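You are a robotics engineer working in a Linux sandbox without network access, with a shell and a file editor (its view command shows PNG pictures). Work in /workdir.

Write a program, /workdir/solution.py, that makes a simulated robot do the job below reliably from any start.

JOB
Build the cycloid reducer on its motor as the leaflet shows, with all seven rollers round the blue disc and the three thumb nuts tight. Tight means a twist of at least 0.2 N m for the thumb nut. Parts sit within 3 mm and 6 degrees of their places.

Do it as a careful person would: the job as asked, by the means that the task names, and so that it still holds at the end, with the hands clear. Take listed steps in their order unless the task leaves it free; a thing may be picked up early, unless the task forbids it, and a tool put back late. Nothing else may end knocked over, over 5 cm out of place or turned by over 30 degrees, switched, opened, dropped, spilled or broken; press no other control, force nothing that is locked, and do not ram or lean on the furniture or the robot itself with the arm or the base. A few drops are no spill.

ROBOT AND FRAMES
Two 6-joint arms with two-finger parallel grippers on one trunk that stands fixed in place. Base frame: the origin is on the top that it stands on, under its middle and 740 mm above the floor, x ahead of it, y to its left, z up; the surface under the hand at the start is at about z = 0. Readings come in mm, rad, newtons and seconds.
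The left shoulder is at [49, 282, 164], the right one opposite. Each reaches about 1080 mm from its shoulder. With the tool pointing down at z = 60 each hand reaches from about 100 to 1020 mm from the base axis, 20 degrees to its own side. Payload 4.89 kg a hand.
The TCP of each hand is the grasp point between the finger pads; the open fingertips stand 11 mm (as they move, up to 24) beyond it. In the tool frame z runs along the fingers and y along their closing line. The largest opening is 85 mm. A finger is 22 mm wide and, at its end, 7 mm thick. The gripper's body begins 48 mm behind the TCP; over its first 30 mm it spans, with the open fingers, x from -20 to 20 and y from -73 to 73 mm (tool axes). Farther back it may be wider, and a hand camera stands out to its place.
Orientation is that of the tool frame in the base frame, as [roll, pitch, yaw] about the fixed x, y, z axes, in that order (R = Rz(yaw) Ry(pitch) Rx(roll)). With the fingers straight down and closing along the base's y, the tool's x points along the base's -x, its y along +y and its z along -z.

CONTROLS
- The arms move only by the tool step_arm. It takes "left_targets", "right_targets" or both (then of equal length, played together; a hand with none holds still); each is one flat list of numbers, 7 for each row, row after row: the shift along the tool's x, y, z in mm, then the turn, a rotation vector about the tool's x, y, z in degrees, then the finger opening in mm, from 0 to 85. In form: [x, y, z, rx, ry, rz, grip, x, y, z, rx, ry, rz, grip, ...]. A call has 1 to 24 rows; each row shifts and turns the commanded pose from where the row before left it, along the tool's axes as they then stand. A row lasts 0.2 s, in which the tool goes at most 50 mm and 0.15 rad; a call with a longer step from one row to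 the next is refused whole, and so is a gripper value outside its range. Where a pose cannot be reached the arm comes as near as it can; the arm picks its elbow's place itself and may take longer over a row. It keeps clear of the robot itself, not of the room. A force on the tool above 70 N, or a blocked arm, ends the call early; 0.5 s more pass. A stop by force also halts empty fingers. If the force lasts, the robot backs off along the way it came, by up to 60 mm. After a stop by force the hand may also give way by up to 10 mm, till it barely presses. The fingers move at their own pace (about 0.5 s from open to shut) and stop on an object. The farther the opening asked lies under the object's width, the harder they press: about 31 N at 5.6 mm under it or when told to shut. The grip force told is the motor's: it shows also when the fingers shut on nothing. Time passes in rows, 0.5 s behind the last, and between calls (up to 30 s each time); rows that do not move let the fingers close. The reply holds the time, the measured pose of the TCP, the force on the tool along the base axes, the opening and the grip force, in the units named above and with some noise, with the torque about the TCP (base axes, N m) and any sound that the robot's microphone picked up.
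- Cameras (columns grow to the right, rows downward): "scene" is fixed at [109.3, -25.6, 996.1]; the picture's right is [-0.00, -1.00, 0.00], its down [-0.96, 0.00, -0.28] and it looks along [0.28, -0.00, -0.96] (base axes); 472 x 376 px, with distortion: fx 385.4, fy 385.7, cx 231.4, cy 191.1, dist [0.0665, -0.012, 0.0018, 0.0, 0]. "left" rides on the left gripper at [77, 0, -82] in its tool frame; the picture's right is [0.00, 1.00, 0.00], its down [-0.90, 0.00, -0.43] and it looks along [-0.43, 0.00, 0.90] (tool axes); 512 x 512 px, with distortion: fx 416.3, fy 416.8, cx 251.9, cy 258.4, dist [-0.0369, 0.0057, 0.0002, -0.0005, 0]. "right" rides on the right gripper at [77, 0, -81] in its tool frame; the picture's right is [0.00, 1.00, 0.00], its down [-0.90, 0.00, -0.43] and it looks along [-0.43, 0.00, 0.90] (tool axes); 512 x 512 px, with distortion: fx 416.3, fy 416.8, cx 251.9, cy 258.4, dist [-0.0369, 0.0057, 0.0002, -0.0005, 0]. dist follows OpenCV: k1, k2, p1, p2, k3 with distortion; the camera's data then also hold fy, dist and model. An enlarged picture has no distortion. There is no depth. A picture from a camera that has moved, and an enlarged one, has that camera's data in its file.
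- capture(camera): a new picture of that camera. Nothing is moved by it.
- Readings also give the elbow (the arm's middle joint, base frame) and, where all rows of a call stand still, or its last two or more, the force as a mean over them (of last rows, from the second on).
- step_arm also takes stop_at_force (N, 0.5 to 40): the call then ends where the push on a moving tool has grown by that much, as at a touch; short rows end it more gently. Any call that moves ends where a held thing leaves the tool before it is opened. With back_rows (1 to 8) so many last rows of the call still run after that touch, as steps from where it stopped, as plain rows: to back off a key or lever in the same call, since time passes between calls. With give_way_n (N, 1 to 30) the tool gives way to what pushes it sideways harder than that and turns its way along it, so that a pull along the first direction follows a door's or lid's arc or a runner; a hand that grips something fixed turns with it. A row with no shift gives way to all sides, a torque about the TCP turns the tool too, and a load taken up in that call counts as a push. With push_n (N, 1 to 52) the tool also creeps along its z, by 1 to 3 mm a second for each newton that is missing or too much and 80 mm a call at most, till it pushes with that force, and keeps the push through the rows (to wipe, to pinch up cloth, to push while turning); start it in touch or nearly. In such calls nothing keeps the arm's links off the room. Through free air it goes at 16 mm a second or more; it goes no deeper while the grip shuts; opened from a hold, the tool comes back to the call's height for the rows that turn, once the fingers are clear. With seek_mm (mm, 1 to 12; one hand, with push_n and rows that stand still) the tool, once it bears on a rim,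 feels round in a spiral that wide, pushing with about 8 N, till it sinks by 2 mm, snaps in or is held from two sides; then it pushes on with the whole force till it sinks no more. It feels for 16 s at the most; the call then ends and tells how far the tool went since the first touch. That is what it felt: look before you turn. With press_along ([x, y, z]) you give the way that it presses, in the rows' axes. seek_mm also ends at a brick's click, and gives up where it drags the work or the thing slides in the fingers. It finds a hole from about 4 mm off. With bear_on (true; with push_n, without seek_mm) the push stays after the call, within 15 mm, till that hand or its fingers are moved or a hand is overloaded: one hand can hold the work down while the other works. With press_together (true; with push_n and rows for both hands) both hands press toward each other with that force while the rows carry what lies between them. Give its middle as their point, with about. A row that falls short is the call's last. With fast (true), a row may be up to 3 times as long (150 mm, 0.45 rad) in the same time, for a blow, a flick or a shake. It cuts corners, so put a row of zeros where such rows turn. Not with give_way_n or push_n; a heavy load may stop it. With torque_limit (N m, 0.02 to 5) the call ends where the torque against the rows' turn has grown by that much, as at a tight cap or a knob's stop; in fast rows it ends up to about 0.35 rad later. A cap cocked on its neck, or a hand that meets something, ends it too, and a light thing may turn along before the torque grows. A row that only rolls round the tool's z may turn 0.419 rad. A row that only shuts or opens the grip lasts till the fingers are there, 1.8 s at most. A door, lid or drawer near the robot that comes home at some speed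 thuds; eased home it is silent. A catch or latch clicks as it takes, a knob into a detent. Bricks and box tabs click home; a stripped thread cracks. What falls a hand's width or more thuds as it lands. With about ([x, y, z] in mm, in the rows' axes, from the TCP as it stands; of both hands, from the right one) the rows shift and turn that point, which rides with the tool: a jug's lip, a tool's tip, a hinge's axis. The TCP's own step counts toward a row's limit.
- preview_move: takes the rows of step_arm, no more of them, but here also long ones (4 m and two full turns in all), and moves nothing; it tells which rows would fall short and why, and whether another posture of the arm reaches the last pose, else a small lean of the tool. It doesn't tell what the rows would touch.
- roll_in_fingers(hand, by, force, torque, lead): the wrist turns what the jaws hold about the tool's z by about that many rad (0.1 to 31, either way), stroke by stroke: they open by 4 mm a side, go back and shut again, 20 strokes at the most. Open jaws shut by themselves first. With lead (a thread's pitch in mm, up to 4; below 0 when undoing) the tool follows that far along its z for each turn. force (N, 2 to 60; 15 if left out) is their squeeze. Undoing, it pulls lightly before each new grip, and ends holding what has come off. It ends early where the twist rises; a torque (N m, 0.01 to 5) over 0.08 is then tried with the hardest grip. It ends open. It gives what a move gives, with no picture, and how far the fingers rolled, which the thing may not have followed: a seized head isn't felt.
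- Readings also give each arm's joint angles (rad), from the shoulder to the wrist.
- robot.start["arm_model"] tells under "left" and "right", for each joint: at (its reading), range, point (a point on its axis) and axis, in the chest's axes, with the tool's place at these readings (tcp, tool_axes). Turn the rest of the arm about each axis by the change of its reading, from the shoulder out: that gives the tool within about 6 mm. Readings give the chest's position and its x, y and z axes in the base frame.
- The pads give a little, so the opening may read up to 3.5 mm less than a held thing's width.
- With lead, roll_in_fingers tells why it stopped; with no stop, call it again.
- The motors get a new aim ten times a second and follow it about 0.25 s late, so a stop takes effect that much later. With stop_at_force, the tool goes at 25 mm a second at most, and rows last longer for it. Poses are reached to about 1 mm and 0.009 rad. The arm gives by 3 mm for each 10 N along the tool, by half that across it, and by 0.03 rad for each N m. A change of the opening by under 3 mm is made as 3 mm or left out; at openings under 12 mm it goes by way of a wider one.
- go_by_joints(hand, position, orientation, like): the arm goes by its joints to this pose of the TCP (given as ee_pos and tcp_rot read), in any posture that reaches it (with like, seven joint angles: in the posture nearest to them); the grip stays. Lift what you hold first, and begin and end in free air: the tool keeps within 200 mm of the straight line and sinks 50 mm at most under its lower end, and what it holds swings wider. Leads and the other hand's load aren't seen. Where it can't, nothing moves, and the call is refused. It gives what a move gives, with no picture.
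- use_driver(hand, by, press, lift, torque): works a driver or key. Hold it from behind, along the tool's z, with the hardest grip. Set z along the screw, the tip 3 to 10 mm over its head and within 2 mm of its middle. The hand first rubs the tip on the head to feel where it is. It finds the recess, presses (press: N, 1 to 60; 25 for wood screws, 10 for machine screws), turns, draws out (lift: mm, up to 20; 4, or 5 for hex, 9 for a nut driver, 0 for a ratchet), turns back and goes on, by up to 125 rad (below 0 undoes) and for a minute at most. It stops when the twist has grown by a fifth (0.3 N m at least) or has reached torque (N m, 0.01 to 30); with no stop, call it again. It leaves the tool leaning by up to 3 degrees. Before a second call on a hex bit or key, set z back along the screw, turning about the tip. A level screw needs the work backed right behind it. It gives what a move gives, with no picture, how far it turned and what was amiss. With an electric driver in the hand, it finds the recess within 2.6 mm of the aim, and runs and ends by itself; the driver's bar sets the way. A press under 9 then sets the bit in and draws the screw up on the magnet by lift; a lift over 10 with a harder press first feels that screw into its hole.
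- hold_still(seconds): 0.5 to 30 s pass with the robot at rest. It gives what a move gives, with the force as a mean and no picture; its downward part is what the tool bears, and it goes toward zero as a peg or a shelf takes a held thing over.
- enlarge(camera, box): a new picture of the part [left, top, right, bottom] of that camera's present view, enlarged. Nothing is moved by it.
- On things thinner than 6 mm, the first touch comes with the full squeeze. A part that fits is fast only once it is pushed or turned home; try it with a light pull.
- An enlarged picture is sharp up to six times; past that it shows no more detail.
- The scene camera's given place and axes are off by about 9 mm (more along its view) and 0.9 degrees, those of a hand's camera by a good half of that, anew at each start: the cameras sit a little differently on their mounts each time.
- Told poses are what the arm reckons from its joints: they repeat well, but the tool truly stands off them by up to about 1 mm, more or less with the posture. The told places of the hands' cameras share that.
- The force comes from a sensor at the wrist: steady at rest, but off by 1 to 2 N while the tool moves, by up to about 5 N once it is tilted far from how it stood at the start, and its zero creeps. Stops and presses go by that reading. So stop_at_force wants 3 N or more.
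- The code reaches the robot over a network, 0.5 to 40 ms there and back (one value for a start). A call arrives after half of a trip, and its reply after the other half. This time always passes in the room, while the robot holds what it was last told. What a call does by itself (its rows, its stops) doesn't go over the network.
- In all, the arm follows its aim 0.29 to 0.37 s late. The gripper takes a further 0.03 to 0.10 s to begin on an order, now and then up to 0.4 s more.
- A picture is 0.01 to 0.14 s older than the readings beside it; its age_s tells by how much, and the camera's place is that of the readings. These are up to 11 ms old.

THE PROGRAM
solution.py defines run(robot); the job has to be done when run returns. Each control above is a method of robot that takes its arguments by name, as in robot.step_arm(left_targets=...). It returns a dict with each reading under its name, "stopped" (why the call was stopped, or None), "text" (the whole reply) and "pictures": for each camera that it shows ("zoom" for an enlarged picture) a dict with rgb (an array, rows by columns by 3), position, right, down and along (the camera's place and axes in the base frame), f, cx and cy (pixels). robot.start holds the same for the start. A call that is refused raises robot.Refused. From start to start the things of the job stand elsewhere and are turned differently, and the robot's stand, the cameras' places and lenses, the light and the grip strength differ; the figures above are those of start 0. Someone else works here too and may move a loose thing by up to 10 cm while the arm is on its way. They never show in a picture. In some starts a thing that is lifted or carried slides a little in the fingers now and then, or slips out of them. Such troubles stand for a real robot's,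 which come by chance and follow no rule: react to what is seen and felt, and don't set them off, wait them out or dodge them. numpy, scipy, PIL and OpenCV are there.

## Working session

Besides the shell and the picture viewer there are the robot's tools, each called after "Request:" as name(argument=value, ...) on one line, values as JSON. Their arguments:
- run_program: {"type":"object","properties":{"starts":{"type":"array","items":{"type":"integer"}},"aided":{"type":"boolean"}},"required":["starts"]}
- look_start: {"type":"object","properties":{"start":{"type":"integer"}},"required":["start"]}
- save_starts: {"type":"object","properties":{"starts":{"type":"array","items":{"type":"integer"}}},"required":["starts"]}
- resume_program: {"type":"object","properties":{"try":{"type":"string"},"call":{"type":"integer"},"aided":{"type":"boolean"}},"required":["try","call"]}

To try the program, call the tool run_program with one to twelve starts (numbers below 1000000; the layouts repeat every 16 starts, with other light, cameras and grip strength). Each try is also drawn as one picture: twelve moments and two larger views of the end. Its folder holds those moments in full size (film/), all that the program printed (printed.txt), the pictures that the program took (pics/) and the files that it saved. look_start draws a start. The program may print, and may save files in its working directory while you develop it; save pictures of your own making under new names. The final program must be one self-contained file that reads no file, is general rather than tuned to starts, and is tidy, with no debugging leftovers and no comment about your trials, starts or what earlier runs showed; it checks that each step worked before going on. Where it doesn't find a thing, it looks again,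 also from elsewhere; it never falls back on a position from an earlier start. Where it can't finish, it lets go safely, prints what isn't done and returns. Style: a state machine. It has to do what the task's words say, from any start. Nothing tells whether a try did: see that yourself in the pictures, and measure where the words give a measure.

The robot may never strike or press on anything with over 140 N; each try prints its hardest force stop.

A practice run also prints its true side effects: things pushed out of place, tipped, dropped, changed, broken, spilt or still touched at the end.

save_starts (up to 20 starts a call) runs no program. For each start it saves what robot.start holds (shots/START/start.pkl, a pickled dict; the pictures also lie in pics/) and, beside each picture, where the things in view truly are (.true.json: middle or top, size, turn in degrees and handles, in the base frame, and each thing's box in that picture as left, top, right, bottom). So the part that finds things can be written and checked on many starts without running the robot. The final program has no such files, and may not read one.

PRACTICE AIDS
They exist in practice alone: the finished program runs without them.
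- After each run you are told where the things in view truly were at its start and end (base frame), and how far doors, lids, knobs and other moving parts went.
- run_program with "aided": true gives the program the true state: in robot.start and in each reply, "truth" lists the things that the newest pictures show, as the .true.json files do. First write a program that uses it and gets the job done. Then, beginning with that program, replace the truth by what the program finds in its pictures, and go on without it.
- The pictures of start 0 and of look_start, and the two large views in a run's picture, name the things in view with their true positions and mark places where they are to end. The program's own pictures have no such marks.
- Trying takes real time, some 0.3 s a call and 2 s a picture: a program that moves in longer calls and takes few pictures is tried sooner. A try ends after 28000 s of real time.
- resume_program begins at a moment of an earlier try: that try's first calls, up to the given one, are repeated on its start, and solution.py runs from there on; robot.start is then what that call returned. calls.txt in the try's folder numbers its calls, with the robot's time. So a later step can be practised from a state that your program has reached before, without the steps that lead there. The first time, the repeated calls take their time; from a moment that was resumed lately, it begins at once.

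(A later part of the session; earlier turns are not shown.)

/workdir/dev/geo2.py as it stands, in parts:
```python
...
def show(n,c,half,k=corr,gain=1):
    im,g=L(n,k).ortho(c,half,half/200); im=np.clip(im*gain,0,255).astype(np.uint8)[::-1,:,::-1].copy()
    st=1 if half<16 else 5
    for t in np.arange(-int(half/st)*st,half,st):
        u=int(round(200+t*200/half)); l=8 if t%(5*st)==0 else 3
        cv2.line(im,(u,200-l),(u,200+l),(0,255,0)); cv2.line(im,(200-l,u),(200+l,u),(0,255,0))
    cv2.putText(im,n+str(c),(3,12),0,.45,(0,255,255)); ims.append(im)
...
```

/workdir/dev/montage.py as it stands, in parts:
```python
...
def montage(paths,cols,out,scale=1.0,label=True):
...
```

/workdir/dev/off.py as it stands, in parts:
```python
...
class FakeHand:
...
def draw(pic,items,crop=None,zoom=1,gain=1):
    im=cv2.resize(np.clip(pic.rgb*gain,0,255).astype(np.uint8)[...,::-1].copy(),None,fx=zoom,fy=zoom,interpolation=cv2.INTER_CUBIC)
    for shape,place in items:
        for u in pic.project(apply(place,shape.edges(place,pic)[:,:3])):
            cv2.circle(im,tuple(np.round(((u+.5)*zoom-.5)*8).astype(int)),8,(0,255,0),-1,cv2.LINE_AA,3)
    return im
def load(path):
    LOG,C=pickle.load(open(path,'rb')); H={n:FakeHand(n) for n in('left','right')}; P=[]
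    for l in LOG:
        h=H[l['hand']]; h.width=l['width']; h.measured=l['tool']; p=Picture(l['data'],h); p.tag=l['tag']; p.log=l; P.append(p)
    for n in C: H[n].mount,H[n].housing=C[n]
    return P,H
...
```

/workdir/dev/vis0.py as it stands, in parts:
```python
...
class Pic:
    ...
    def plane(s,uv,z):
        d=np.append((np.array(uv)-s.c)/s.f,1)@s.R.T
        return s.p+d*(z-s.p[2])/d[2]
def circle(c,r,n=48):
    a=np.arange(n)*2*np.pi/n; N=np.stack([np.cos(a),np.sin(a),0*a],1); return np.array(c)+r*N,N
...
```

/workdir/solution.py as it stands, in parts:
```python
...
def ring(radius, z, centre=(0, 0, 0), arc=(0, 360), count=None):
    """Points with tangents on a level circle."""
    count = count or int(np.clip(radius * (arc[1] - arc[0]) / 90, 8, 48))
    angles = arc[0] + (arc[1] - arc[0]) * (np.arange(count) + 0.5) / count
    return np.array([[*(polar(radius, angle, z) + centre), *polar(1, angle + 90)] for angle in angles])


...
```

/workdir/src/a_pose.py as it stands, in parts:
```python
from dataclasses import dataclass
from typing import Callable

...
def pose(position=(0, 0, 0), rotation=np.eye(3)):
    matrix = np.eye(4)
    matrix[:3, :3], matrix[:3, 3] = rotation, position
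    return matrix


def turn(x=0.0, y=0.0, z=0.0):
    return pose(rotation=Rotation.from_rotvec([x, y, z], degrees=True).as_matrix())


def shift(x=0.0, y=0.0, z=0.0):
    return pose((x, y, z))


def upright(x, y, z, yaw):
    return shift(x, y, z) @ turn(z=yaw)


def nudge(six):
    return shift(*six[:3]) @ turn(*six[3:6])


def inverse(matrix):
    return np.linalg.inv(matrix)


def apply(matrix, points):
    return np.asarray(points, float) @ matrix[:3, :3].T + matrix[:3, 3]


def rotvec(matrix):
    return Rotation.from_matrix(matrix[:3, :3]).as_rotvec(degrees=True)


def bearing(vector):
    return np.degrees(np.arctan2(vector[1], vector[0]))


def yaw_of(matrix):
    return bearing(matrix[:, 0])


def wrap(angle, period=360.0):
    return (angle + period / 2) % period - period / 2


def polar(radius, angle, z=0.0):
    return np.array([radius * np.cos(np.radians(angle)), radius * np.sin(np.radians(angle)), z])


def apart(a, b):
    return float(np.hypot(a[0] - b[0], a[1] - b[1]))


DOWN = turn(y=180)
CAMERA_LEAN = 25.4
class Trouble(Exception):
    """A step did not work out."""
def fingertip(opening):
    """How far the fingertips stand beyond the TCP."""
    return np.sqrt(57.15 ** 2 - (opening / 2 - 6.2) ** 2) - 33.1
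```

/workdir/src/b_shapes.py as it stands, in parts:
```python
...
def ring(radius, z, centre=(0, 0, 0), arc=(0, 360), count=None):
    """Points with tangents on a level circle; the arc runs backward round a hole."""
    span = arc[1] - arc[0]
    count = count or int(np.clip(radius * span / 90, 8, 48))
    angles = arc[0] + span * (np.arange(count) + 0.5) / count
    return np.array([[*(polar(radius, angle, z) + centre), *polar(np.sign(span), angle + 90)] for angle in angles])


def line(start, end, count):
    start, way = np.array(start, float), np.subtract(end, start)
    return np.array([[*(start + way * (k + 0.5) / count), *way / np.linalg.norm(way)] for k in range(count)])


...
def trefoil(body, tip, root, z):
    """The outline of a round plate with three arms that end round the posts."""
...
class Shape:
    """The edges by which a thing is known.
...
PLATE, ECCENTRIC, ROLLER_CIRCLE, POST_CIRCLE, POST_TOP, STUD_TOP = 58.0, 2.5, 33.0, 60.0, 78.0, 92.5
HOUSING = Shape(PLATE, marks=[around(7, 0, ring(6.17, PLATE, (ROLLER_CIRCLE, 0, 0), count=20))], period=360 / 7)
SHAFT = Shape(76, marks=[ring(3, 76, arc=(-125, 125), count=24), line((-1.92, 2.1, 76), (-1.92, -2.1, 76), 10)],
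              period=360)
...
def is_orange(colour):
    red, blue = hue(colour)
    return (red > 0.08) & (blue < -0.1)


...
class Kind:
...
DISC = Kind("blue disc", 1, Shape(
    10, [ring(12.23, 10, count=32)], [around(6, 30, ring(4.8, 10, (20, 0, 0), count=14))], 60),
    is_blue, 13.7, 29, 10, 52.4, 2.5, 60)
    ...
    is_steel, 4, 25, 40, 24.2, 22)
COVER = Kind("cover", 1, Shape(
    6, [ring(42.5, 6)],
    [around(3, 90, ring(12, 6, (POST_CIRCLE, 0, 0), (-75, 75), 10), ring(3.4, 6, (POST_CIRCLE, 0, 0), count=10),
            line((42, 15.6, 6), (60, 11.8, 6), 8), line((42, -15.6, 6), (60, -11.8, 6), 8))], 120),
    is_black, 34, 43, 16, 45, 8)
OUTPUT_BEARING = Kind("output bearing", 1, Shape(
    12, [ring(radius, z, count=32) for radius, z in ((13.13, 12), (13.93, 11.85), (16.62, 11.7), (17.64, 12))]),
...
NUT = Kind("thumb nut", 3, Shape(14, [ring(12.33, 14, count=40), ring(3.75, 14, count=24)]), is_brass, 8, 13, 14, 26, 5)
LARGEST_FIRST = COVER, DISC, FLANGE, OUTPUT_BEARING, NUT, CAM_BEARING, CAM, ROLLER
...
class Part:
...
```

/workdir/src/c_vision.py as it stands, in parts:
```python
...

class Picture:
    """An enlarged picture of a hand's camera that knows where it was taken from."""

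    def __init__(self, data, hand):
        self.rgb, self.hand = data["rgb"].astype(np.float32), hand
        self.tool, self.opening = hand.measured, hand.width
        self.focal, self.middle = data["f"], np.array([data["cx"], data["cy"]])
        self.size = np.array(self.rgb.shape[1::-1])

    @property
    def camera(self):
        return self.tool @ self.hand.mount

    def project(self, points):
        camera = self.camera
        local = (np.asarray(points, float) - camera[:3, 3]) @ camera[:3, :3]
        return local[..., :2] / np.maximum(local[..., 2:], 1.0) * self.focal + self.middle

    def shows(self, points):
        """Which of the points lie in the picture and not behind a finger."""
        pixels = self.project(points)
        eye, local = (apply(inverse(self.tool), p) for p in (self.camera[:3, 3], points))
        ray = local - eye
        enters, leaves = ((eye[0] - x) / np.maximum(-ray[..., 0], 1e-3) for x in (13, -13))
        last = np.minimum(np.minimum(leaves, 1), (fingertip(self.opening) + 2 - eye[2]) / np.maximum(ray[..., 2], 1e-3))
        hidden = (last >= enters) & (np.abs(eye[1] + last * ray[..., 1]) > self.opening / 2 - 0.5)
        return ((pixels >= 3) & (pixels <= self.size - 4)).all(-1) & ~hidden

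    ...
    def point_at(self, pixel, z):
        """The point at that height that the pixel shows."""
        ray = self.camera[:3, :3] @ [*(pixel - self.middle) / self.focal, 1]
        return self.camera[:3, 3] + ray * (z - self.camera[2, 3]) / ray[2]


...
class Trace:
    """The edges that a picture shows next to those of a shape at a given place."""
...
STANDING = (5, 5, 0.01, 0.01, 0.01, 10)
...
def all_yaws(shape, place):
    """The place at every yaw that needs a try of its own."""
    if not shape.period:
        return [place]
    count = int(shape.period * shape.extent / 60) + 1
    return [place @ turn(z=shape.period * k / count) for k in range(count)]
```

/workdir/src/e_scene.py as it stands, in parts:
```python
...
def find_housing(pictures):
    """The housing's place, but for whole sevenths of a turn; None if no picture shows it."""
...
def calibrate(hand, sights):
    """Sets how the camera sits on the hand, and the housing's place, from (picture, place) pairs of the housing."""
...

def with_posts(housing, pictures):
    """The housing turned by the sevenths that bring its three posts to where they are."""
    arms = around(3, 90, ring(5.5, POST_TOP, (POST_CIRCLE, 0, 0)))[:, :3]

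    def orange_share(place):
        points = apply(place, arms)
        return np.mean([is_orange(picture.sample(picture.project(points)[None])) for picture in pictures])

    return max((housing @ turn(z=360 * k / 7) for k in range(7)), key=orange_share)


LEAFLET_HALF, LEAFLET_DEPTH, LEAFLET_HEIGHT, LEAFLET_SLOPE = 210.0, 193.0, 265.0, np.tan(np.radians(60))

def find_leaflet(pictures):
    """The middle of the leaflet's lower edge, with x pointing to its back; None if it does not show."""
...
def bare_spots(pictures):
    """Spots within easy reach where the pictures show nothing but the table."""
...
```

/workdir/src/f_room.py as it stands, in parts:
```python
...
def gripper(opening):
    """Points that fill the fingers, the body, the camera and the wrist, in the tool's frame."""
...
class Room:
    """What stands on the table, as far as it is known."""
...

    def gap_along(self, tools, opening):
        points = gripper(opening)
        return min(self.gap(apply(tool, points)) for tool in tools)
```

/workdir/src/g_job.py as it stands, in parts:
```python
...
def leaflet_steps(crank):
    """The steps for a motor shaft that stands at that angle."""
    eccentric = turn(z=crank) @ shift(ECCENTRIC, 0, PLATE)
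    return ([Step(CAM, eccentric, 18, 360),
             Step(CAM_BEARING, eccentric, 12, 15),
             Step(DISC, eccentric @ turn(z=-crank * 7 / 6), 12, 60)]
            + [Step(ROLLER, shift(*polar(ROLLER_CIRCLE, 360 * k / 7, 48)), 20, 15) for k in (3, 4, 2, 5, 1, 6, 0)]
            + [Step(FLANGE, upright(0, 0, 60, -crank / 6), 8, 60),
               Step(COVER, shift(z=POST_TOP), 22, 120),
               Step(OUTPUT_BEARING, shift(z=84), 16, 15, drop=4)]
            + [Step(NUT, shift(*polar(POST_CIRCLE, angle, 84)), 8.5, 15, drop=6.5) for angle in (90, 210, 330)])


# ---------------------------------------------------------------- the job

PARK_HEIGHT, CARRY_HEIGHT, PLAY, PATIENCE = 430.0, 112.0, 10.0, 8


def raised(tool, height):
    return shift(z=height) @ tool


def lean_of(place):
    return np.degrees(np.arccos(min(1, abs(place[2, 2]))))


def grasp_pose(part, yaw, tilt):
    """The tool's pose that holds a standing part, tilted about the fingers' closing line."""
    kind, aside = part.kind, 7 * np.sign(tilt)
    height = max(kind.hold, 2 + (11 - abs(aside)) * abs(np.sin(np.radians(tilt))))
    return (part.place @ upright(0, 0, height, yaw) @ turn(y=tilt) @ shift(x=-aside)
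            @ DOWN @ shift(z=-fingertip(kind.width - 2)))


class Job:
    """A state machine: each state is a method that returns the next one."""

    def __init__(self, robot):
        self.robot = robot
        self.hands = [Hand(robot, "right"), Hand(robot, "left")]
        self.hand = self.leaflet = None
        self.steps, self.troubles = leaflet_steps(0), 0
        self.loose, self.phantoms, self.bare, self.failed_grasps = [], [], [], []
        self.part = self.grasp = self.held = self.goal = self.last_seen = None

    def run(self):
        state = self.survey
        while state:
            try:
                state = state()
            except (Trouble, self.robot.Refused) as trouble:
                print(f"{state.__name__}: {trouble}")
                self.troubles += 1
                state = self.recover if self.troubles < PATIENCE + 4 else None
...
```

View /workdir/dev/m1.png

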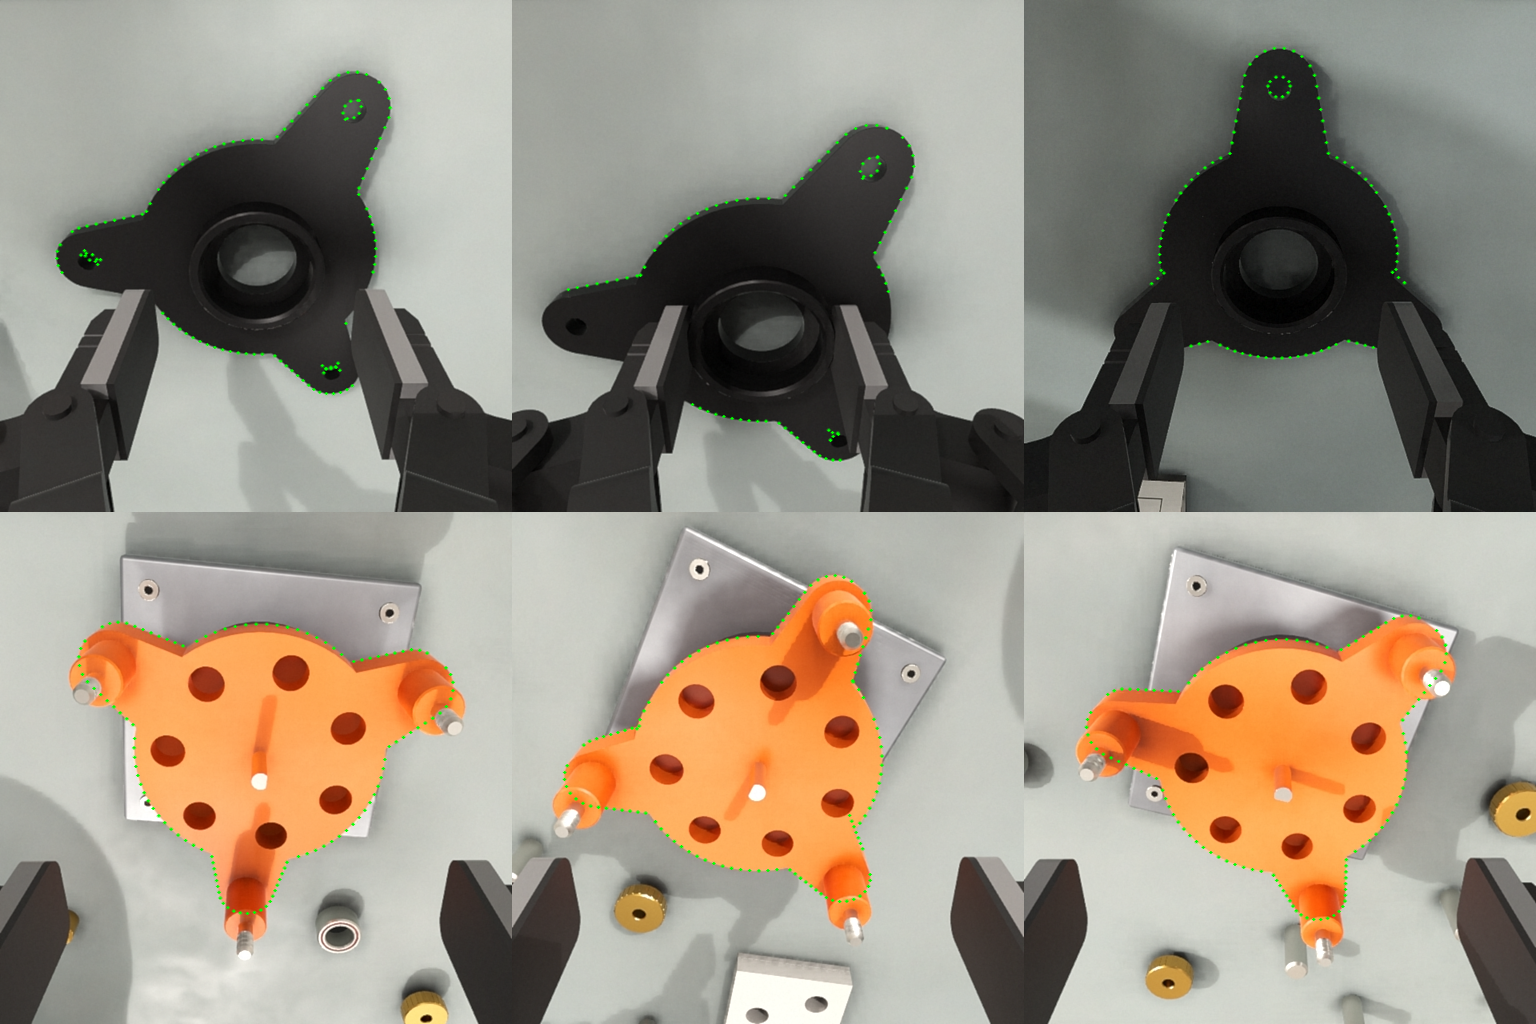

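```bash
cd /workdir && python3 - <<'E'
s=open('src/b_shapes.py').read()
old=s[s.index('COVER = Kind("cover"'):s.index('OUTPUT_BEARING = Kind')]
new='''COVER = Kind("cover", 1, Shape(6, period=120, walls=[trefoil(41.9, 10.95, 15.9, 6)], depth=6, hint=[ring(42, 4)]),
             is_black, 34, 43, 16, 45, 8)
'''
s=s.replace(old,new)
s=s.replace('''SHAFT = Shape(''','''OUTLINE = Shape(PLATE, period=120, walls=[trefoil(45, 11, 15.2, PLATE)], depth=14)
SHAFT = Shape(''')
s=s.replace('''    """Points with tangents on a level circle; the arc runs backward round a hole."""
    span = arc[1] - arc[0]
    count = count or int(np.clip(radius * span / 90, 8, 48))
    angles = arc[0] + span * (np.arange(count) + 0.5) / count
    return np.array([[*(polar(radius, angle, z) + centre), *polar(np.sign(span), angle + 90)] for angle in angles])''','''    """Points with tangents on a level circle."""
    count = count or int(np.clip(radius * (arc[1] - arc[0]) / 90, 8, 48))
    angles = arc[0] + (arc[1] - arc[0]) * (np.arange(count) + 0.5) / count
    return np.array([[*(polar(radius, angle, z) + centre), *polar(1, angle + 90)] for angle in angles])''')
open('src/b_shapes.py','w').write(s)

s=open('src/c_vision.py').read()
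old=s[s.index('class Picture:'):s.index('    def project(self')]
new='''class Picture:
    """An enlarged picture that knows where it was taken from."""

    def __init__(self, data, source):
        self.rgb, self.source = data["rgb"].astype(np.float32), source
        self.tool, self.opening = source.measured, source.width
        self.focal, self.middle = data["f"], np.array([data["cx"], data["cy"]])
        self.size = np.array(self.rgb.shape[1::-1])

    @property
    def camera(self):
        return self.tool @ self.source.mount

'''
s=s.replace(old,new)
s=s.replace('''        pixels = self.project(points)
        eye, local = (apply(inverse(self.tool)''','''        pixels = self.project(points)
        inside = ((pixels >= 3) & (pixels <= self.size - 4)).all(-1)
        if self.opening is None:
            return inside
        eye, local = (apply(inverse(self.tool)''')
s=s.replace("        return ((pixels >= 3) & (pixels <= self.size - 4)).all(-1) & ~hidden","        return inside & ~hidden")
open('src/c_vision.py','w').write(s)

s=open('src/e_scene.py').read()
old=s[s.index('def with_posts'):s.index('LEAFLET_HALF, LEAFLET_DEPTH')]
new='''def with_posts(housing, picture):
    """The housing turned by the sevenths that bring its three arms to where they are."""
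    return max((housing @ turn(z=360 * k / 7) for k in range(7)),
               key=lambda place: Trace(picture, OUTLINE, place, 1).support(place))


'''
s=s.replace(old,new)
open('src/e_scene.py','w').write(s)

s=open('src/f_room.py').read()
old=s[s.index('    def gap_along'):]
new='''    def gap_along(self, tools, points):
        return min(self.gap(apply(tool, points)) for tool in tools)
'''
s=s.replace(old,new)
open('src/f_room.py','w').write(s)
E
cat > src/d_hand.py <<'E'


# ---------------------------------------------------------------- cameras and hands

class Camera:
    """A camera; its pose is the measured one of what carries it, times its mount."""

    measured, width = np.eye(4), None

    def __init__(self, robot, name):
        self.robot, self.name, self.lens = robot, name, robot.start["pictures"][name]
        self.size = np.array(self.lens["rgb"].shape[1::-1])
        axes = Rotation.from_matrix(np.column_stack([self.lens[axis] for axis in ("right", "down", "along")]))
        self.mount = inverse(self.measured) @ pose(self.lens["position"], axes.as_matrix())

    def enlarge(self, middle, share):
        """A picture of that share of the view's width and height round a pixel."""
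        half = self.size * np.clip(share, 1 / 6, 1) / 2
        middle = np.clip(middle, half, self.size - half)
        box = [int(round(edge)) for edge in (*(middle - half), *(middle + half))]
        return Picture(self.robot.enlarge(camera=self.name, box=box)["pictures"]["zoom"], self)

    def look(self, point, radius):
        """A picture of what lies within the radius of the point."""
        local, focal = apply(inverse(self.measured @ self.mount), point), self.lens["f"]
        return self.enlarge(focal * local[:2] / local[2] + (self.lens["cx"], self.lens["cy"]),
                            2.1 * focal * radius * np.linalg.norm(local) / local[2] ** 2 / self.size.min())

    def look_around(self):
        """The whole view, then its four quarters."""
        return [self.enlarge(self.size / 2, 1)] + [self.enlarge(self.size * (u, v), 0.56)
                                                   for v in (0, 1) for u in (0, 1)]


class Hand(Camera):
    """One arm with its gripper and camera."""

    WRIST_OFFSET, WRIST_LENGTH, ROLL_RANGE = 133.5, 242.0, 172.0

    def __init__(self, robot, name):
        self.reading = robot.start
        super().__init__(robot, name)
        self.side = 1 if name == "left" else -1
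        self.base = np.array(robot.start["arm_model"][name]["point"][0][:2])
        self.aim, self.opening, self.parked = self.measured, 85.0, False
        self.housing = None     # the housing's place as this arm reckons it

    @property
    def measured(self):
        rotation = Rotation.from_euler("xyz", self.reading[self.name + "_tcp_rot"]).as_matrix()
        return pose(self.reading[self.name + "_ee_pos"], rotation)

    @property
    def width(self):
        return self.reading[self.name + "_grip_width"]

    def wrist(self, tool):
        """The way from the arm's base to its wrist, seen from above, when the tool is at this pose."""
        return apply(tool, (0, 0, -self.WRIST_LENGTH))[:2] - self.base

    def heading(self, tool):
        """The direction of the arm's plane."""
        way = self.wrist(tool)
        return bearing(way) + self.side * np.degrees(np.arcsin(min(1, self.WRIST_OFFSET / np.hypot(*way))))

    def roll(self, tool):
        """The last joint's share of the tool's yaw."""
        return wrap(bearing(tool[:, 1]) - 90 - self.heading(tool))

    def path(self, poses, step, swing):
        """Close poses from the commanded one through the given ones, turning as the wrist's range allows."""
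        path = [self.aim]
        for goal in poses:
            start = path[-1]
            spin = self.roll(goal) - self.roll(start) + wrap(self.heading(goal) - self.heading(start))
            tilt = rotvec(inverse(start) @ turn(z=-spin) @ goal)
            way = goal[:3, 3] - start[:3, 3]
            count = int(np.ceil(max(1, np.linalg.norm(way) / step, (abs(spin) + np.linalg.norm(tilt)) / swing)))
            path += [pose(start[:3, 3] + way * part, (turn(z=spin * part) @ start @ turn(*tilt * part))[:3, :3])
                     for part in np.arange(1, count + 1) / count]
        return path

    def targets(self, path):
        changes = [inverse(here) @ there for here, there in zip(path, path[1:])]
        return {self.name + "_targets": [float(value) for change in changes
                                         for value in (*change[:3, 3], *rotvec(change), self.opening)]}

    def can_go(self, *poses):
        if any(abs(self.roll(goal)) > self.ROLL_RANGE for goal in poses):
            return False
        try:
            return "fall short" not in self.robot.preview_move(**self.targets(self.path(poses, 1000, 90)))["text"]
        except self.robot.Refused:
            return False

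    def is_at(self, tool):
        error = inverse(tool) @ self.measured
        return np.linalg.norm(error[:3, 3]) < 2.5 and np.linalg.norm(rotvec(error)) < 2

    def note(self, reply, aim=None):
        """Takes in a reply; the commanded pose is kept only where the tool has followed it."""
        self.reading = reply
        if aim is not None and self.is_at(aim):
            error = inverse(aim) @ self.measured
            self.aim = aim @ nudge(0.15 * np.concatenate([error[:3, 3], rotvec(error)]))
        else:
            self.aim = self.measured

    def play(self, poses, **options):
        """One call through close poses, with a rest at the last; tells whether it ran to its end."""
        reply = self.robot.step_arm(**self.targets(self.path([*poses, poses[-1]], 49, 8.5)), **options)
        whole = not reply["stopped"] and "out of reach" not in reply["text"]
        self.note(reply, poses[-1] if whole else None)
        return whole

    def go(self, *poses, step=40.0, **options):
        """Moves through the poses; tells whether the tool got to the last one."""
        path = self.path(poses, step, 8)[1:]
        if not all(self.play(path[first:first + 21], **options) for first in range(0, len(path), 21)):
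            return False
        return self.is_at(path[-1]) or self.play(path[-1:], **options) and self.is_at(path[-1])

    def grip(self, opening):
        self.opening = float(np.clip(opening, 0, 85))
        self.play([self.aim] * 2)

    def seek(self, width):
        """Presses down and feels round for the hole."""
        self.note(self.robot.step_arm(**self.targets([self.aim] * 3), push_n=10, seek_mm=width))

    def view_pose(self, point, distance, yaw, lean=CAMERA_LEAN):
        """The tool's pose from which the camera sees the point, leaning that much from straight down."""
        tool = upright(*point, yaw) @ turn(y=CAMERA_LEAN - lean) @ DOWN
        return tool @ shift(*-apply(self.mount, (0, 0, distance)))
E
python3 - <<'E'
s=open('/workdir/src/g_job.py').read()
head=s[:s.index("# ---------------------------------------------------------------- the job")]
head=head.replace("16, 15, drop=4)","16, 15, drop=6)")
body='''# ---------------------------------------------------------------- the job

PARK_HEIGHT, OVER_LEAFLET, OVER_HOUSING, OVER_PARTS = 430.0, 285.0, 112.0, 50.0
PLAY, PATIENCE, TWIST, LEAST_TWIST = 10.0, 10, 0.3, 0.235


def raised(tool, height):
    return shift(z=height) @ tool


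def lean_of(place):
    return np.degrees(np.arccos(min(1, abs(place[2, 2]))))


def grasp_pose(part, yaw, tilt):
    """The tool's pose that holds a standing part, tilted about the fingers' closing line."""
    kind, aside = part.kind, 7 * np.sign(tilt)
    height = max(kind.hold, 2 + (11 - abs(aside)) * abs(np.sin(np.radians(tilt))))
    return (part.place @ upright(0, 0, height, yaw) @ turn(y=tilt) @ shift(x=-aside)
            @ DOWN @ shift(z=-fingertip(kind.width - 2)))


class Job:
    """A state machine: each state is a method that returns the next one."""

    def __init__(self, robot):
        self.robot, self.scene = robot, Camera(robot, "scene")
        self.hands = [Hand(robot, "right"), Hand(robot, "left")]
        self.hand, self.leaflet = self.hands[0], None
        self.steps, self.troubles, self.surveyed = leaflet_steps(0), 0, False
        self.loose, self.phantoms, self.bare, self.failed_grasps = [], [], [], []
        self.part = self.grasp = self.held = self.goal = self.last_seen = None

    def run(self):
        state = self.survey
        while state:
            try:
                state = state()
            except (Trouble, self.robot.Refused) as trouble:
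                print(f"{state.__name__}: {trouble}")
                self.troubles += 1
                state = self.recover if self.troubles < PATIENCE + 4 else None
        left = [step.kind.name for step in self.steps if not step.done]
        print("Not fitted: " + ", ".join(left) if left else "The reducer is built.")

    # ------------------------------------------------------------ what is known

    @property
    def step(self):
        return next((step for step in self.steps if not step.done), None)

    def seat(self, step):
        return self.hand.housing @ step.offset

    def room(self):
        built = [Part(step.kind, self.seat(step)) for step in self.steps if step.done]
        return Room(self.hand.housing, self.leaflet, self.loose + built)

    def missing(self):
        """How many parts of each kind are neither fitted nor found."""
        return {kind: sum(step.kind is kind and not step.done for step in self.steps)
                - sum(part.kind is kind for part in self.loose) for kind in LARGEST_FIRST}

    def is_vacant(self, kind, spot):
        """Whether a part of that kind may lie there, for all that is known."""
        if self.leaflet is not None:
            x, y, _ = apply(inverse(self.leaflet), spot)
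            if x > -3 and abs(y) < LEAFLET_HALF + 3:
                return False
        return (-60 < spot[0] < 750 and abs(spot[1]) < 650
                and np.abs(apply(inverse(self.hand.housing), spot)[:2]).max() > 55
                and all(apart(spot, part.place[:3, 3]) > part.kind.radius + kind.radius - 3 for part in self.loose)
                and sum(part.kind is kind and apart(spot, part.place[:3, 3]) < 6 for part in self.phantoms) < 2)

    # ------------------------------------------------------------ moving

    def follow(self, way, step=40.0):
        if not way or not self.hand.go(*way, step=step):
            raise Trouble(way and self.hand.reading["stopped"] or "the arm does not get there")

    def parking_way(self):
        side = self.hand.side
        return [upright(x, side * y, PARK_HEIGHT, side * yaw) @ DOWN
                for x, y, yaw in ((400, 250, 0), (430, 560, 0), (280, 800, 60), (60, 820, 80))]

    def park(self):
        hand, way = self.hand, self.parking_way()
        if not hand.parked:
            if hand.aim[2, 3] < OVER_LEAFLET + 30:
                self.follow(self.way_to(way[0]))
            self.follow(way)
            hand.parked = True

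    def use(self, hand):
        """Brings this hand to the table, with the other one parked."""
        if hand is not self.hand:
            self.park()
            self.hand = hand
        if hand.parked:
            hand.parked = False
            self.follow(self.parking_way()[::-1])

    def way_to(self, goal, then=()):
        """A clear way to the goal from which the arm can go on as told. A held part stays as low as it can."""
        hand, room, points = self.hand, self.room(), gripper(self.hand.opening)
        lowest, span = OVER_HOUSING, 0
        if self.held is not None:
            lowest, span = OVER_PARTS, max(self.part.kind.shape.extent, 40) + 100
            points = np.vstack([points, apply(self.held, ring(self.part.kind.radius, 0)[:, :3])])
        middle = upright(330, hand.side * 60, hand.aim[2, 3], hand.side * -50) @ DOWN
        for stops, floor in (([goal], lowest), ([middle, goal], OVER_HOUSING), ([goal], OVER_LEAFLET)):
            path = hand.path(stops, 20, 8)
            hang = max(-(points @ tool[2, :3]).min() for tool in path)
            floors = [max(floor, OVER_HOUSING * (apart(tool[:3, 3], hand.housing[:3, 3]) < span)) for tool in path]
            way = [raised(tool, max(0, floors[k] + hang - tool[2, 3])) for k, tool in enumerate(path)
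                   if k % 8 == 0 or k == len(path) - 1 or len(set(floors[max(k - 1, 0):k + 2])) > 1] + [goal]
            if room.gap_along(hand.path(way, 25, 15)[2:], points) > 1 and hand.can_go(*way, *then):
                return way
        return None

    # ------------------------------------------------------------ looking

    def sight(self, kind, guesses, radius, spread=STANDING):
        """Looks closely at a part from where the hand is."""
        picture = self.hand.look(apply(guesses[0], (0, 0, kind.shape.level)), kind.shape.extent + radius + 4)
        return locate(picture, kind.shape, guesses, radius, spread)

    def views(self, point, distance, leans):
        """Takes the open hand to one view of the point after another."""
        hand = self.hand
        hand.opening, yaw = 85.0, bearing(hand.aim[:, 1]) - 90
        for lean in leans:
            for aside in (0, 90, -90, 180):
                way = self.way_to(hand.view_pose(point, distance, yaw + aside, lean))
                if way and hand.go(*way):
                    yield

    def overview(self):
        """Pictures of the working hand's side of the table, from high above."""
        hand, pictures = self.hand, []
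        hand.opening = 85.0
        for x, y, yaw, lean in ((400, 330, 0, 0), (130, 130, -100, 10), (400, 40, 0, 0)):
            hand.go(hand.view_pose((x, hand.side * y, 0), 480, hand.side * yaw, lean))
            pictures += hand.look_around()
        return pictures

    def outlooks(self, spot):
        """Pictures from one place after another: round the spot if there is one, then of the whole table."""
        if spot is not None:
            self.use(self.hand)
            for _ in islice(self.views((*spot[:2], 0), 340, (10, 35)), 2):
                yield self.hand.look_around()
        self.park()
        yield [self.scene.look((x, y, 0), 110) for x in (60, 260, 460) for y in range(-480, 481, 240)]
        for hand in self.hands:
            self.use(hand)
            yield self.overview()

    def sight_housing(self, rough):
        """Calibrates the working hand's camera on the housing; gives the angle of the motor's shaft."""
        if rough is None:
            raise Trouble("the housing is not to be seen")
        hand, top, sights = self.hand, np.array([*rough[:2, 3], PLATE]), []
        for yaw, distance, aside in ((0, 290, 80), (0, 290, -80), (-100, 190, 0), (100, 190, 0), (0, 190, 0)):
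            hand.go(hand.view_pose(top, distance, yaw) @ shift(y=aside))
            picture = hand.look(top, 85)
            guesses = [upright(*top[:2], z, yaw_of(rough)) for z in range(-28, 29, 4)]
            place, support = locate(picture, HOUSING, guesses, 40, (10, 10, 15, 1, 1, 3))
            if support > 0.8:
                sights.append((picture, place))
        if len(sights) < 4 or calibrate(hand, sights) > 1.5:
            raise Trouble("the views of the housing do not agree")
        hand.housing = with_posts(hand.housing, sights[-1][0])
        picture = hand.look(apply(hand.housing, (0, 0, SHAFT.level)), 8)
        place, support = locate(picture, SHAFT, all_yaws(SHAFT, hand.housing), 1.5, (0.3, 0.3, 0.3, 0.01, 0.01, 15))
        return yaw_of(inverse(hand.housing) @ place) if support > 0.7 else 0.0

    def track_housing(self):
        """Measures the housing's place anew, and leaves the open hand over it."""
        hand, cover = self.hand, next(step for step in self.steps if step.kind is COVER)
        shape, offset = (COVER.shape, cover.offset) if cover.done else (OUTLINE, np.eye(4))
        for distance, radius, yaws in ((190, 6, [0]), (340, 130, range(-60, 60)), (190, 6, [0])):
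            guess, top = hand.housing @ offset, apply(hand.housing, (0, 0, PLATE + 10))
            for _ in islice(self.views(top, distance, [CAMERA_LEAN]), 2):
                place, support = locate(hand.look(top, 80 + radius), shape, [guess @ turn(z=z) for z in yaws], radius)
                if support > 0.45:
                    for each in self.hands:
                        each.housing = place @ inverse(guess) @ each.housing
                    if radius < 10:
                        return
                    break
        raise Trouble("the housing is not to be seen")

    # ------------------------------------------------------------ planning

    def seat_poses(self, step, held):
        """The tool's poses that put the held part on its seat, the best first."""
        hand, room, points, rated = self.hand, self.room(), gripper(step.kind.width + 6), []
        for yaw in np.arange(0, 360, step.period):
            tool = self.seat(step) @ turn(z=yaw) @ inverse(held)
            gap = room.gap_along([raised(tool, step.drop)], points)
            if gap > 1.5 and abs(hand.roll(tool)) < hand.ROLL_RANGE - 10:
                rated.append((abs(hand.roll(tool)) / 30 - min(gap, 6), tool))
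        return [tool for _, tool in sorted(rated, key=lambda entry: entry[0])]

    def grasps(self, part):
        """Hands and poses that hold the part with room to spare, the best first."""
        room, kind, points, rated = self.room(), part.kind, gripper(part.kind.width + PLAY), []
        for tilt in (0, 15, -15, 30, -30, 45, -45):
            for yaw in np.arange(0, 360, max(kind.sides, 30 if tilt else 15)):
                tool = grasp_pose(part, yaw + (90 if kind is DISC else 0), tilt)
                gap = room.gap_along([tool], points)
                failures = sum(apart(tool[:3, 3], other[:3, 3]) < 15 and np.abs(rotvec(inverse(tool) @ other)).max() < 20
                               for other in self.failed_grasps)
                rated += [(abs(hand.roll(tool)) / 30 + (8 + abs(tilt) / 10) * (tilt != 0) - 0.7 * min(gap, 10)
                           + 8 * failures + self.awkwardness(hand, tool) / 30, hand, tool)
                          for hand in self.hands if gap > 1 and abs(hand.roll(tool)) < hand.ROLL_RANGE - 10]
        return [entry[1:] for entry in sorted(rated, key=lambda entry: entry[0])]

    def hover(self, grasp):
        return raised(grasp, self.part.kind.height - self.part.kind.hold + 25)

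    def awkwardness(self, hand, tool):
        reach = np.hypot(*hand.wrist(tool))
        return 10 * max(0, 260 - reach) + 2 * max(0, reach - 650) + (hand is not self.hand) * 100

    # ------------------------------------------------------------ states

    def survey(self):
        """Finds the housing, the leaflet and the parts, and calibrates the cameras."""
        for self.hand in self.hands:
            self.follow([raised(self.hand.aim, PARK_HEIGHT - self.hand.aim[2, 3])])
        for self.hand in self.hands[::-1]:
            self.park()
        whole, pictures = self.scene.enlarge(self.scene.size / 2, 1), []
        close = self.scene.look(whole.point_at(np.unravel_index(
            ndimage.distance_transform_edt(ndimage.binary_fill_holes(is_orange(whole.rgb))).argmax(), whole.size[::-1])[::-1], PLATE), 90)
        seen = find_housing([close])
        for hand in self.hands:
            self.use(hand)
            own = self.overview()
            crank = self.sight_housing(find_housing(own[::5] + [close]))
            pictures += own
        if seen is not None:
            error = self.hand.housing @ inverse(with_posts(seen, close))
            self.scene.mount = error @ self.scene.mount
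        self.steps, self.surveyed = leaflet_steps(crank), True
        self.leaflet, self.bare = find_leaflet(pictures[::5]), bare_spots(pictures[::5])
        self.loose = find_parts(pictures, self.missing(), self.is_vacant)
        return self.choose

    def choose(self):
        """Picks the part, the hand and the grasp for the next step."""
        step = self.step
        if not step or self.troubles >= PATIENCE:
            return self.finish
        parts = [part for part in self.loose if part.kind is step.kind]
        if not parts or self.last_seen is not None:
            return self.search
        part = self.part = min(parts, key=lambda part: self.awkwardness(self.hand, part.place @ DOWN))
        self.loose.remove(part)
        for hand, self.grasp in self.grasps(part)[:40]:
            self.use(hand)
            hand.opening = step.kind.width + PLAY
            if self.way_to(self.hover(self.grasp), [self.grasp]) and (lean_of(self.grasp) > 1 or any(
                    hand.can_go(raised(goal, 60), goal)
                    for goal in self.seat_poses(step, inverse(self.grasp) @ part.place)[:4])):
                return self.approach
        self.phantoms.append(part)
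        raise Trouble(f"no hand reaches the {part.kind.name}")

    def search(self):
        """Looks for the step's part."""
        kind, spot, self.last_seen = self.step.kind, self.last_seen, None
        for pictures in self.outlooks(spot):
            found = find_parts(pictures, self.missing(), self.is_vacant)
            self.loose += found
            if any(part.kind is kind for part in found):
                return self.choose
        self.troubles += 3
        raise Trouble(f"the {kind.name} is not to be seen")

    def approach(self):
        """Goes over the part and measures its place."""
        part, shape = self.part, self.part.kind.shape
        self.follow(self.way_to(self.hover(self.grasp)))
        place, support = self.sight(part.kind, all_yaws(shape, part.place), 10)
        if support < 0.45:
            self.phantoms.append(part)
            self.failed_grasps.append(self.grasp)
            raise Trouble(f"the {part.kind.name} is not where it was")
        place = upright(*place[:3, 3], yaw_of(part.place) + (
            wrap(yaw_of(place) - yaw_of(part.place), shape.period) if shape.period else 0))
        self.grasp, part.place = place @ inverse(part.place) @ self.grasp, place
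        return self.pick

    def pick(self):
        """Grips the part and measures how it sits between the fingers."""
        hand, part, kind = self.hand, self.part, self.part.kind
        self.failed_grasps.append(self.grasp)
        self.follow([raised(self.grasp, kind.height - kind.hold + 6)])
        if not hand.go(self.grasp, step=5, stop_at_force=8):
            raise Trouble("something is in the fingers' way")
        hand.grip(kind.width - 8)
        place, support = self.sight(kind, [part.place], 4, (2, 2, 0.01, 0.1, 0.1, 3))
        if abs(hand.width - kind.width) > 3 or support < 0.45:
            raise Trouble(f"the fingers do not hold the {kind.name} well")
        self.failed_grasps.pop()
        self.held = inverse(hand.measured) @ place
        return self.carry if lean_of(self.grasp) < 1 else self.put_down

    def carry(self):
        """Brings the part over its seat."""
        step = self.step
        for goal in self.seat_poses(step, self.held):
            way = self.way_to(raised(goal, step.entry + 12), [raised(goal, step.drop)])
            if way:
                self.goal = goal @ self.held
                self.follow(way, 25)
                return self.align
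        raise Trouble("the hand does not reach the seat")

    def align(self):
        """Checks that the part still sits between the fingers as it did."""
        hand, kind = self.hand, self.step.kind
        guess, top = hand.measured @ self.held, (0, 0, kind.shape.level)
        place, support = self.sight(kind, [guess], 4, (2, 2, 0.01, 0.5, 0.5, 3))
        if support < 0.45 or np.linalg.norm(apply(place, top) - apply(guess, top)) > 0.8 or lean_of(place) > 3:
            raise Trouble(f"the {kind.name} has slid in the fingers")
        return self.insert

    def insert(self):
        """Lowers the part by feel."""
        hand, step = self.hand, self.step
        goal = self.goal @ inverse(self.held)

        def is_down():
            return hand.measured[2, 3] - goal[2, 3] < step.drop + 1.5

        self.follow([raised(goal, step.entry + 2)])
        for force in (5, 8, 12):
            hand.go(raised(goal, step.drop - 3), step=3, stop_at_force=force)
            if is_down() or not self.holds():
                break
        else:
            hand.seek(3)
        if not is_down() or not self.holds():
            raise Trouble(f"the {step.kind.name} does not go in")
        return self.tighten if step.kind is NUT else self.release

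    def tighten(self):
        """Runs the nut down its stud until the twist has risen."""
        hand, height = self.hand, self.step.drop
        goal, self.held = self.goal @ inverse(self.held), None
        for _ in range(7):
            hand.note(self.robot.roll_in_fingers(hand=hand.name, by=31, force=15, torque=TWIST, lead=1.0))
            hand.opening, stop = hand.width, hand.reading["stopped"] or ""
            reached = re.search(r"at about ([\\d.]+) N m", stop)
            if "rose to the torque" in stop or reached and float(reached[1]) > LEAST_TWIST:
                return self.release
            height = max(0, height - hand.reading["fingers rolled"] / (2 * np.pi))
            hand.go(raised(goal, height))
        raise Trouble("the nut does not get tight")

    def release(self):
        hand = self.hand
        hand.grip(max(hand.opening, self.step.kind.width + 6))
        self.held, self.part.place = None, self.seat(self.step)
        self.follow([raised(hand.aim, 35)], 10)
        return self.check

    def check(self):
        """Looks whether the part sits on its seat."""
        step, kind = self.step, self.step.kind
        if kind is not COVER:
            self.track_housing()
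        seat = self.seat(step)
        for _ in islice(self.views(apply(self.hand.housing, (0, 0, PLATE + 10)), 190, [CAMERA_LEAN]), 3):
            guesses = [raised(seat, z) for z in np.arange(0, step.entry + 3, 3)]
            place, support = self.sight(kind, guesses, 3, (0.4, 0.4, 3, 0.5, 0.5, 10))
            error = inverse(seat) @ place
            if support > 0.45 and np.linalg.norm(error[:3, 3]) < 2.5 and (
                    step.period < 60 or abs(yaw_of(error)) < 5) and lean_of(error) < 4:
                if kind is COVER:
                    step.offset = step.offset @ upright(*error[:2, 3], 0, yaw_of(error))
                step.done, self.part, self.troubles = True, None, 0
                return self.choose
        raise Trouble(f"the {kind.name} does not sit on its seat")

    def holds(self, _=None):
        return self.held is not None and abs(self.hand.width - self.part.kind.width) < 3

    def put_down(self):
        """Stands the held part on a free spot, to be gripped anew."""
        hand, kind, room = self.hand, self.part.kind, self.room()
        points = gripper(kind.width + PLAY)
        goals = [upright(*spot, yaw) @ inverse(self.held) for spot in self.bare for yaw in range(0, 360, 45)
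                 if room.gap(spot + ring(max(kind.shape.extent, 15), 1)[:, :3], 50) > 20]
        goals.sort(key=lambda goal: apart(goal[:3, 3], hand.aim[:3, 3]) + abs(hand.roll(goal))
                   + self.awkwardness(hand, goal) + self.awkwardness(hand, goal @ self.held @ DOWN))
        for goal in goals[:60]:
            goal = raised(goal, max(0, 1.5 - apply(goal, points)[:, 2].min()))
            way = room.gap_along([goal], points) > 8 and self.way_to(raised(goal, 15), [goal])
            if way:
                self.follow(way, 25)
                hand.go(raised(goal, -4), step=3, stop_at_force=4)
                place = hand.measured @ self.held
                hand.grip(kind.width + PLAY)
                self.part = self.held = None
                self.loose.append(Part(kind, upright(*place[:2, 3], 0, yaw_of(place))))
                self.follow([raised(hand.aim, 45)], 10)
                return self.choose
        raise Trouble("there is no free spot within reach")

    def recover(self):
        """Frees the hand after a trouble."""
        hand, part = self.hand, self.part
        if self.holds():
            return self.put_down
        if not self.surveyed:
            return self.survey if self.troubles < 3 else None
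        if part:
            self.last_seen = (part.place if self.held is None else hand.measured)[:3, 3]
            self.part = self.held = None
            hand.grip(part.kind.width + PLAY)
            hand.go(raised(hand.aim, max(0, 140 - hand.aim[2, 3])), step=10)
        return self.choose

    def finish(self):
        self.park()


def run(robot):
    Job(robot).run()
'''
open('/workdir/src/g_job.py','w').write(head+body)
s=open('/workdir/src/a_pose.py').read()
s=s.replace("from dataclasses import dataclass\n","import re\nfrom dataclasses import dataclass\nfrom itertools import islice\n")
open('/workdir/src/a_pose.py','w').write(s)
E
cat > dev/debug.py <<'E'


# ================= development only
import pickle, sys, time, traceback, inspect, os
np.set_printoptions(precision=2, suppress=True, linewidth=170)
_LOG = open('log.txt', 'w'); _PK = open('pics.pkl', 'wb'); _JOB = [None]; _N = [0]; _T0 = time.time(); _LASTPIC = [None]
def log(*a):
    print(*a, file=_LOG, flush=True)
def _rel(j):
    h = j.hand; s = j.step
    if s and j.held is not None and h.housing is not None:
        r = inverse(j.seat(s)) @ h.measured @ j.held
        if np.abs(r[:3, 3]).max() < 45: return 'rel %s tilt %s yaw %.1f' % (r[:3, 3], r[:2, 2] * 57.3, wrap(yaw_of(r), s.period))
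    return 'at %s' % h.measured[:3, 3].round()
class _Robot:
    def __init__(s, r): s._r = r; s.start = r.start; s.Refused = r.Refused
    def __getattr__(s, n):
        f = getattr(s._r, n)
        def g(**k):
            _N[0] += 1
            try: rep = f(**k)
            except Exception as e: log('   #%d REFUSED %s %s' % (_N[0], n, e)); raise
            s.reply = rep
            if n == 'preview_move':
                if 'fall short' in rep['text']: log('   #%d preview: %s' % (_N[0], rep['text'][:200].replace('\n', ' ').replace('hand would fall short', '').replace('the arm', '')))
            elif n not in ('enlarge', 'capture'):
                s._last = (_N[0], n, {a: b for a, b in k.items() if 'targets' not in a})
            return rep
        return g
_note = Hand.note
def _noted(self, reply, aim=None):
    _note(self, reply, aim); n, name, k = self.robot._last
    extra = ' | '.join(l for l in reply['text'].split('\n') if l.strip() and not re.match(r'(time|left_|right_|chest|truth|stops so far|(left|right) joints allow)', l))
    extra = re.sub(r'; the commanded pose.*', '', extra).replace('the force on the tool changed by as much as was asked', 'touch')
    off = '' if aim is None or self.is_at(aim) else 'OFF%s%s' % ((inverse(aim) @ self.measured)[:3, 3].round(1), rotvec(inverse(aim) @ self.measured).round(1))
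    log('   #%d t%.0f/%.0f %s %s %s w%.1f F%s %s %s %s' % (n, reply['time'], time.time() - _T0, self.name[0], name if name != 'step_arm' else '', ' '.join('%s=%s' % (a[:4], b) for a, b in k.items()), self.width, np.round(reply[self.name + '_wrist_force'], 1), _rel(_JOB[0]), off, extra[:300]))
Hand.note = _noted
_enl = Camera.enlarge
def _enlarge(self, middle, share):
    p = _enl(self, middle, share); j = _JOB[0]; p.n = _N[0]; p.state = j.state
    pickle.dump(('pic', dict(n=p.n, hand=self.name, jpg=cv2.imencode('.png', p.rgb.astype(np.uint8))[1], f=p.focal, c=p.middle, width=p.opening, tool=p.tool, tag=j.state,
                             step=j.steps.index(j.step) if j.step else 16, held=j.held, housing=j.hand.housing, truth=self.robot.reply.get('truth'))), _PK)
    return p
Camera.enlarge = _enlarge
_locate = locate
def locate(picture, shape, guesses, radius, spread=STANDING):
    pl, su = _locate(picture, shape, guesses, radius, spread)
    if inspect.stack(0)[1].function not in ('find_parts', 'find_housing') and (picture.state != 'survey' or shape is SHAFT):
        r = inverse(guesses[0]) @ pl; name = next((k for k, v in globals().items() if v is shape or getattr(v, 'shape', 0) is shape), '?')
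        pickle.dump(('fit', picture.n, name, pl, su), _PK)
        log('   pic %d %s: moved %s tilt %s yaw %.1f support %.2f' % (picture.n, name, apply(r, (0, 0, shape.level)) - (0, 0, shape.level), r[:2, 2] * 57.3, yaw_of(r), su))
    return pl, su
_fp = find_parts
def find_parts(pictures, wanted, is_vacant):
    out = _fp(pictures, wanted, is_vacant); log('   found', [(p.kind.name, *map(int, p.place[:3, 3].round())) for p in out]); return out
def _wrap(name):
    f = getattr(Job, name)
    def g(self):
        self.state = name; s = self.step
        log('%s %s' % (name.upper(), '%d %s' % (self.steps.index(s), s.kind.name) if s else ''))
        try: return f(self)
        except Trouble as t: log('  TROUBLE', t); print('#%d/%s' % (_N[0], s and self.steps.index(s)), end=' '); raise
        finally:
            if name == 'survey': pickle.dump(('mounts', {h.name: (h.mount, getattr(h, 'housing', None)) for h in self.hands + [self.scene]}), _PK)
    g.__name__ = name; setattr(Job, name, g)
_names = [n for n in Job.__dict__ if not n.startswith('_')]
for _n in _names[_names.index('survey'):]:
    if inspect.isfunction(Job.__dict__[_n]) and len(inspect.signature(Job.__dict__[_n]).parameters) == 1: _wrap(_n)
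def _main(j): j.run()
def run(robot):
    _JOB[0] = j = Job(_Robot(robot)); j.state = ''
    try: _main(j)
    except Exception: print(traceback.format_exc()[-600:]); log(traceback.format_exc())
    _PK.close()
E
cat >> dev/off.py <<'E'
class _Old:
    pass
def load2(run):
    """-> {n: picture}, sources"""
    f=open(f'/workdir/runs/{run}/pics.pkl','rb'); H={n:FakeHand(n) for n in('left','right','scene')}; P={}
    while True:
        try: e=pickle.load(f)
        except Exception: break
        if e[0]=='pic':
            l=e[1]; h=H[l['hand']]; h.width=l['width']; h.measured=l['tool']
            p=Picture(dict(rgb=cv2.imdecode(l.pop('jpg'),1),f=l['f'],cx=l['c'][0],cy=l['c'][1]),h); p.tag=l['tag']; p.log=l; p.fits=[]; p.n=l['n']; P[l['n']]=p
        elif e[0]=='fit': P[e[1]].fits.append((getattr(globals().get(e[2]),'shape',globals().get(e[2])),e[3],e[4]))
        else:
            for n in e[1]: H[n].mount,H[n].housing=e[1][n]
    return P,H
def shown(p,items=None,**k):
    im=draw(p,[(s,pl) for s,pl,su in p.fits[-1:] if su>0] if items is None else items,**k)
    cv2.putText(im,'%d %s %s'%(p.n,p.tag,' '.join('%.2f'%f[2] for f in p.fits)),(4,24),0,.8,(0,255,255),2); return im
E
cat > dev/show.py <<'E'
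# show.py RUN COLS SCALE n...   -> dev/m1.png
exec(open('/workdir/dev/off.py').read())
P,H=load2(sys.argv[1]); ns=[]
for a in sys.argv[4:]:
    if '-' in a: lo,hi=map(int,a.split('-')); ns+=[n for n in P if lo<=n<=hi]
    elif a.isdigit(): ns.append(int(a))
    else: ns+=[n for n in P if P[n].tag==a]
montage([shown(P[n]) for n in ns],int(sys.argv[2]),'/workdir/dev/m1.png',float(sys.argv[3]))
E
cat dev/t_find.py; rm -f runs/017_start[34]/survey.pkl; df -h /workdir | tail -1
```

```text
exec(open('dev/off.py').read())
cv2.setNumThreads(1)
NAME={'eccentric cam':CAM,'cam bearing':CAM_BEARING,'lobed disc':DISC,'steel roller':ROLLER,'output flange':FLANGE,'reducer cover':COVER,'output bearing':OUTPUT_BEARING,'thumb nut':NUT}
for S in map(int,sys.argv[1:]):
    P,H=survey(S); T=LAY[str(S)]; W=[p for p in P if p.tag=='survey']; t=time.time()
    L=find_leaflet(W[::5]); h=H['left'].housing
    def vacant(kind,s):
        l=apply(inverse(L),s); q=apply(inverse(h),s)
        return -60<s[0]<700 and abs(s[1])<600 and not(l[0]>-3 and abs(l[1])<213) and np.abs(q[:2]).max()>55
    parts=find_parts(W,{k:k.count for k in LARGEST_FIRST},vacant)
    out=[]; ds=[]
    for o in T:
        if o['name'] in NAME:
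            d=min([apart(o['centre'],p.place[:3,3]) for p in parts if p.kind is NAME[o['name']]]+[999])
            if d>(22 if 'cover' in o['name'] else 4): out.append(('MISS',o['name'],o['centre'],round(d,1)))
            elif 'cover' not in o['name']: ds.append(d)
    ex=[(p.kind.name,p.place[:2,3].round().tolist()) for p in parts if min(apart(o['centre'],p.place[:3,3]) for o in T)>22]
    print(S,len(parts),round(time.time()-t,1),round(max(ds),1),out,'extra',ex,flush=True)
/dev/vda        252G  3.6G   78G   5% /
```

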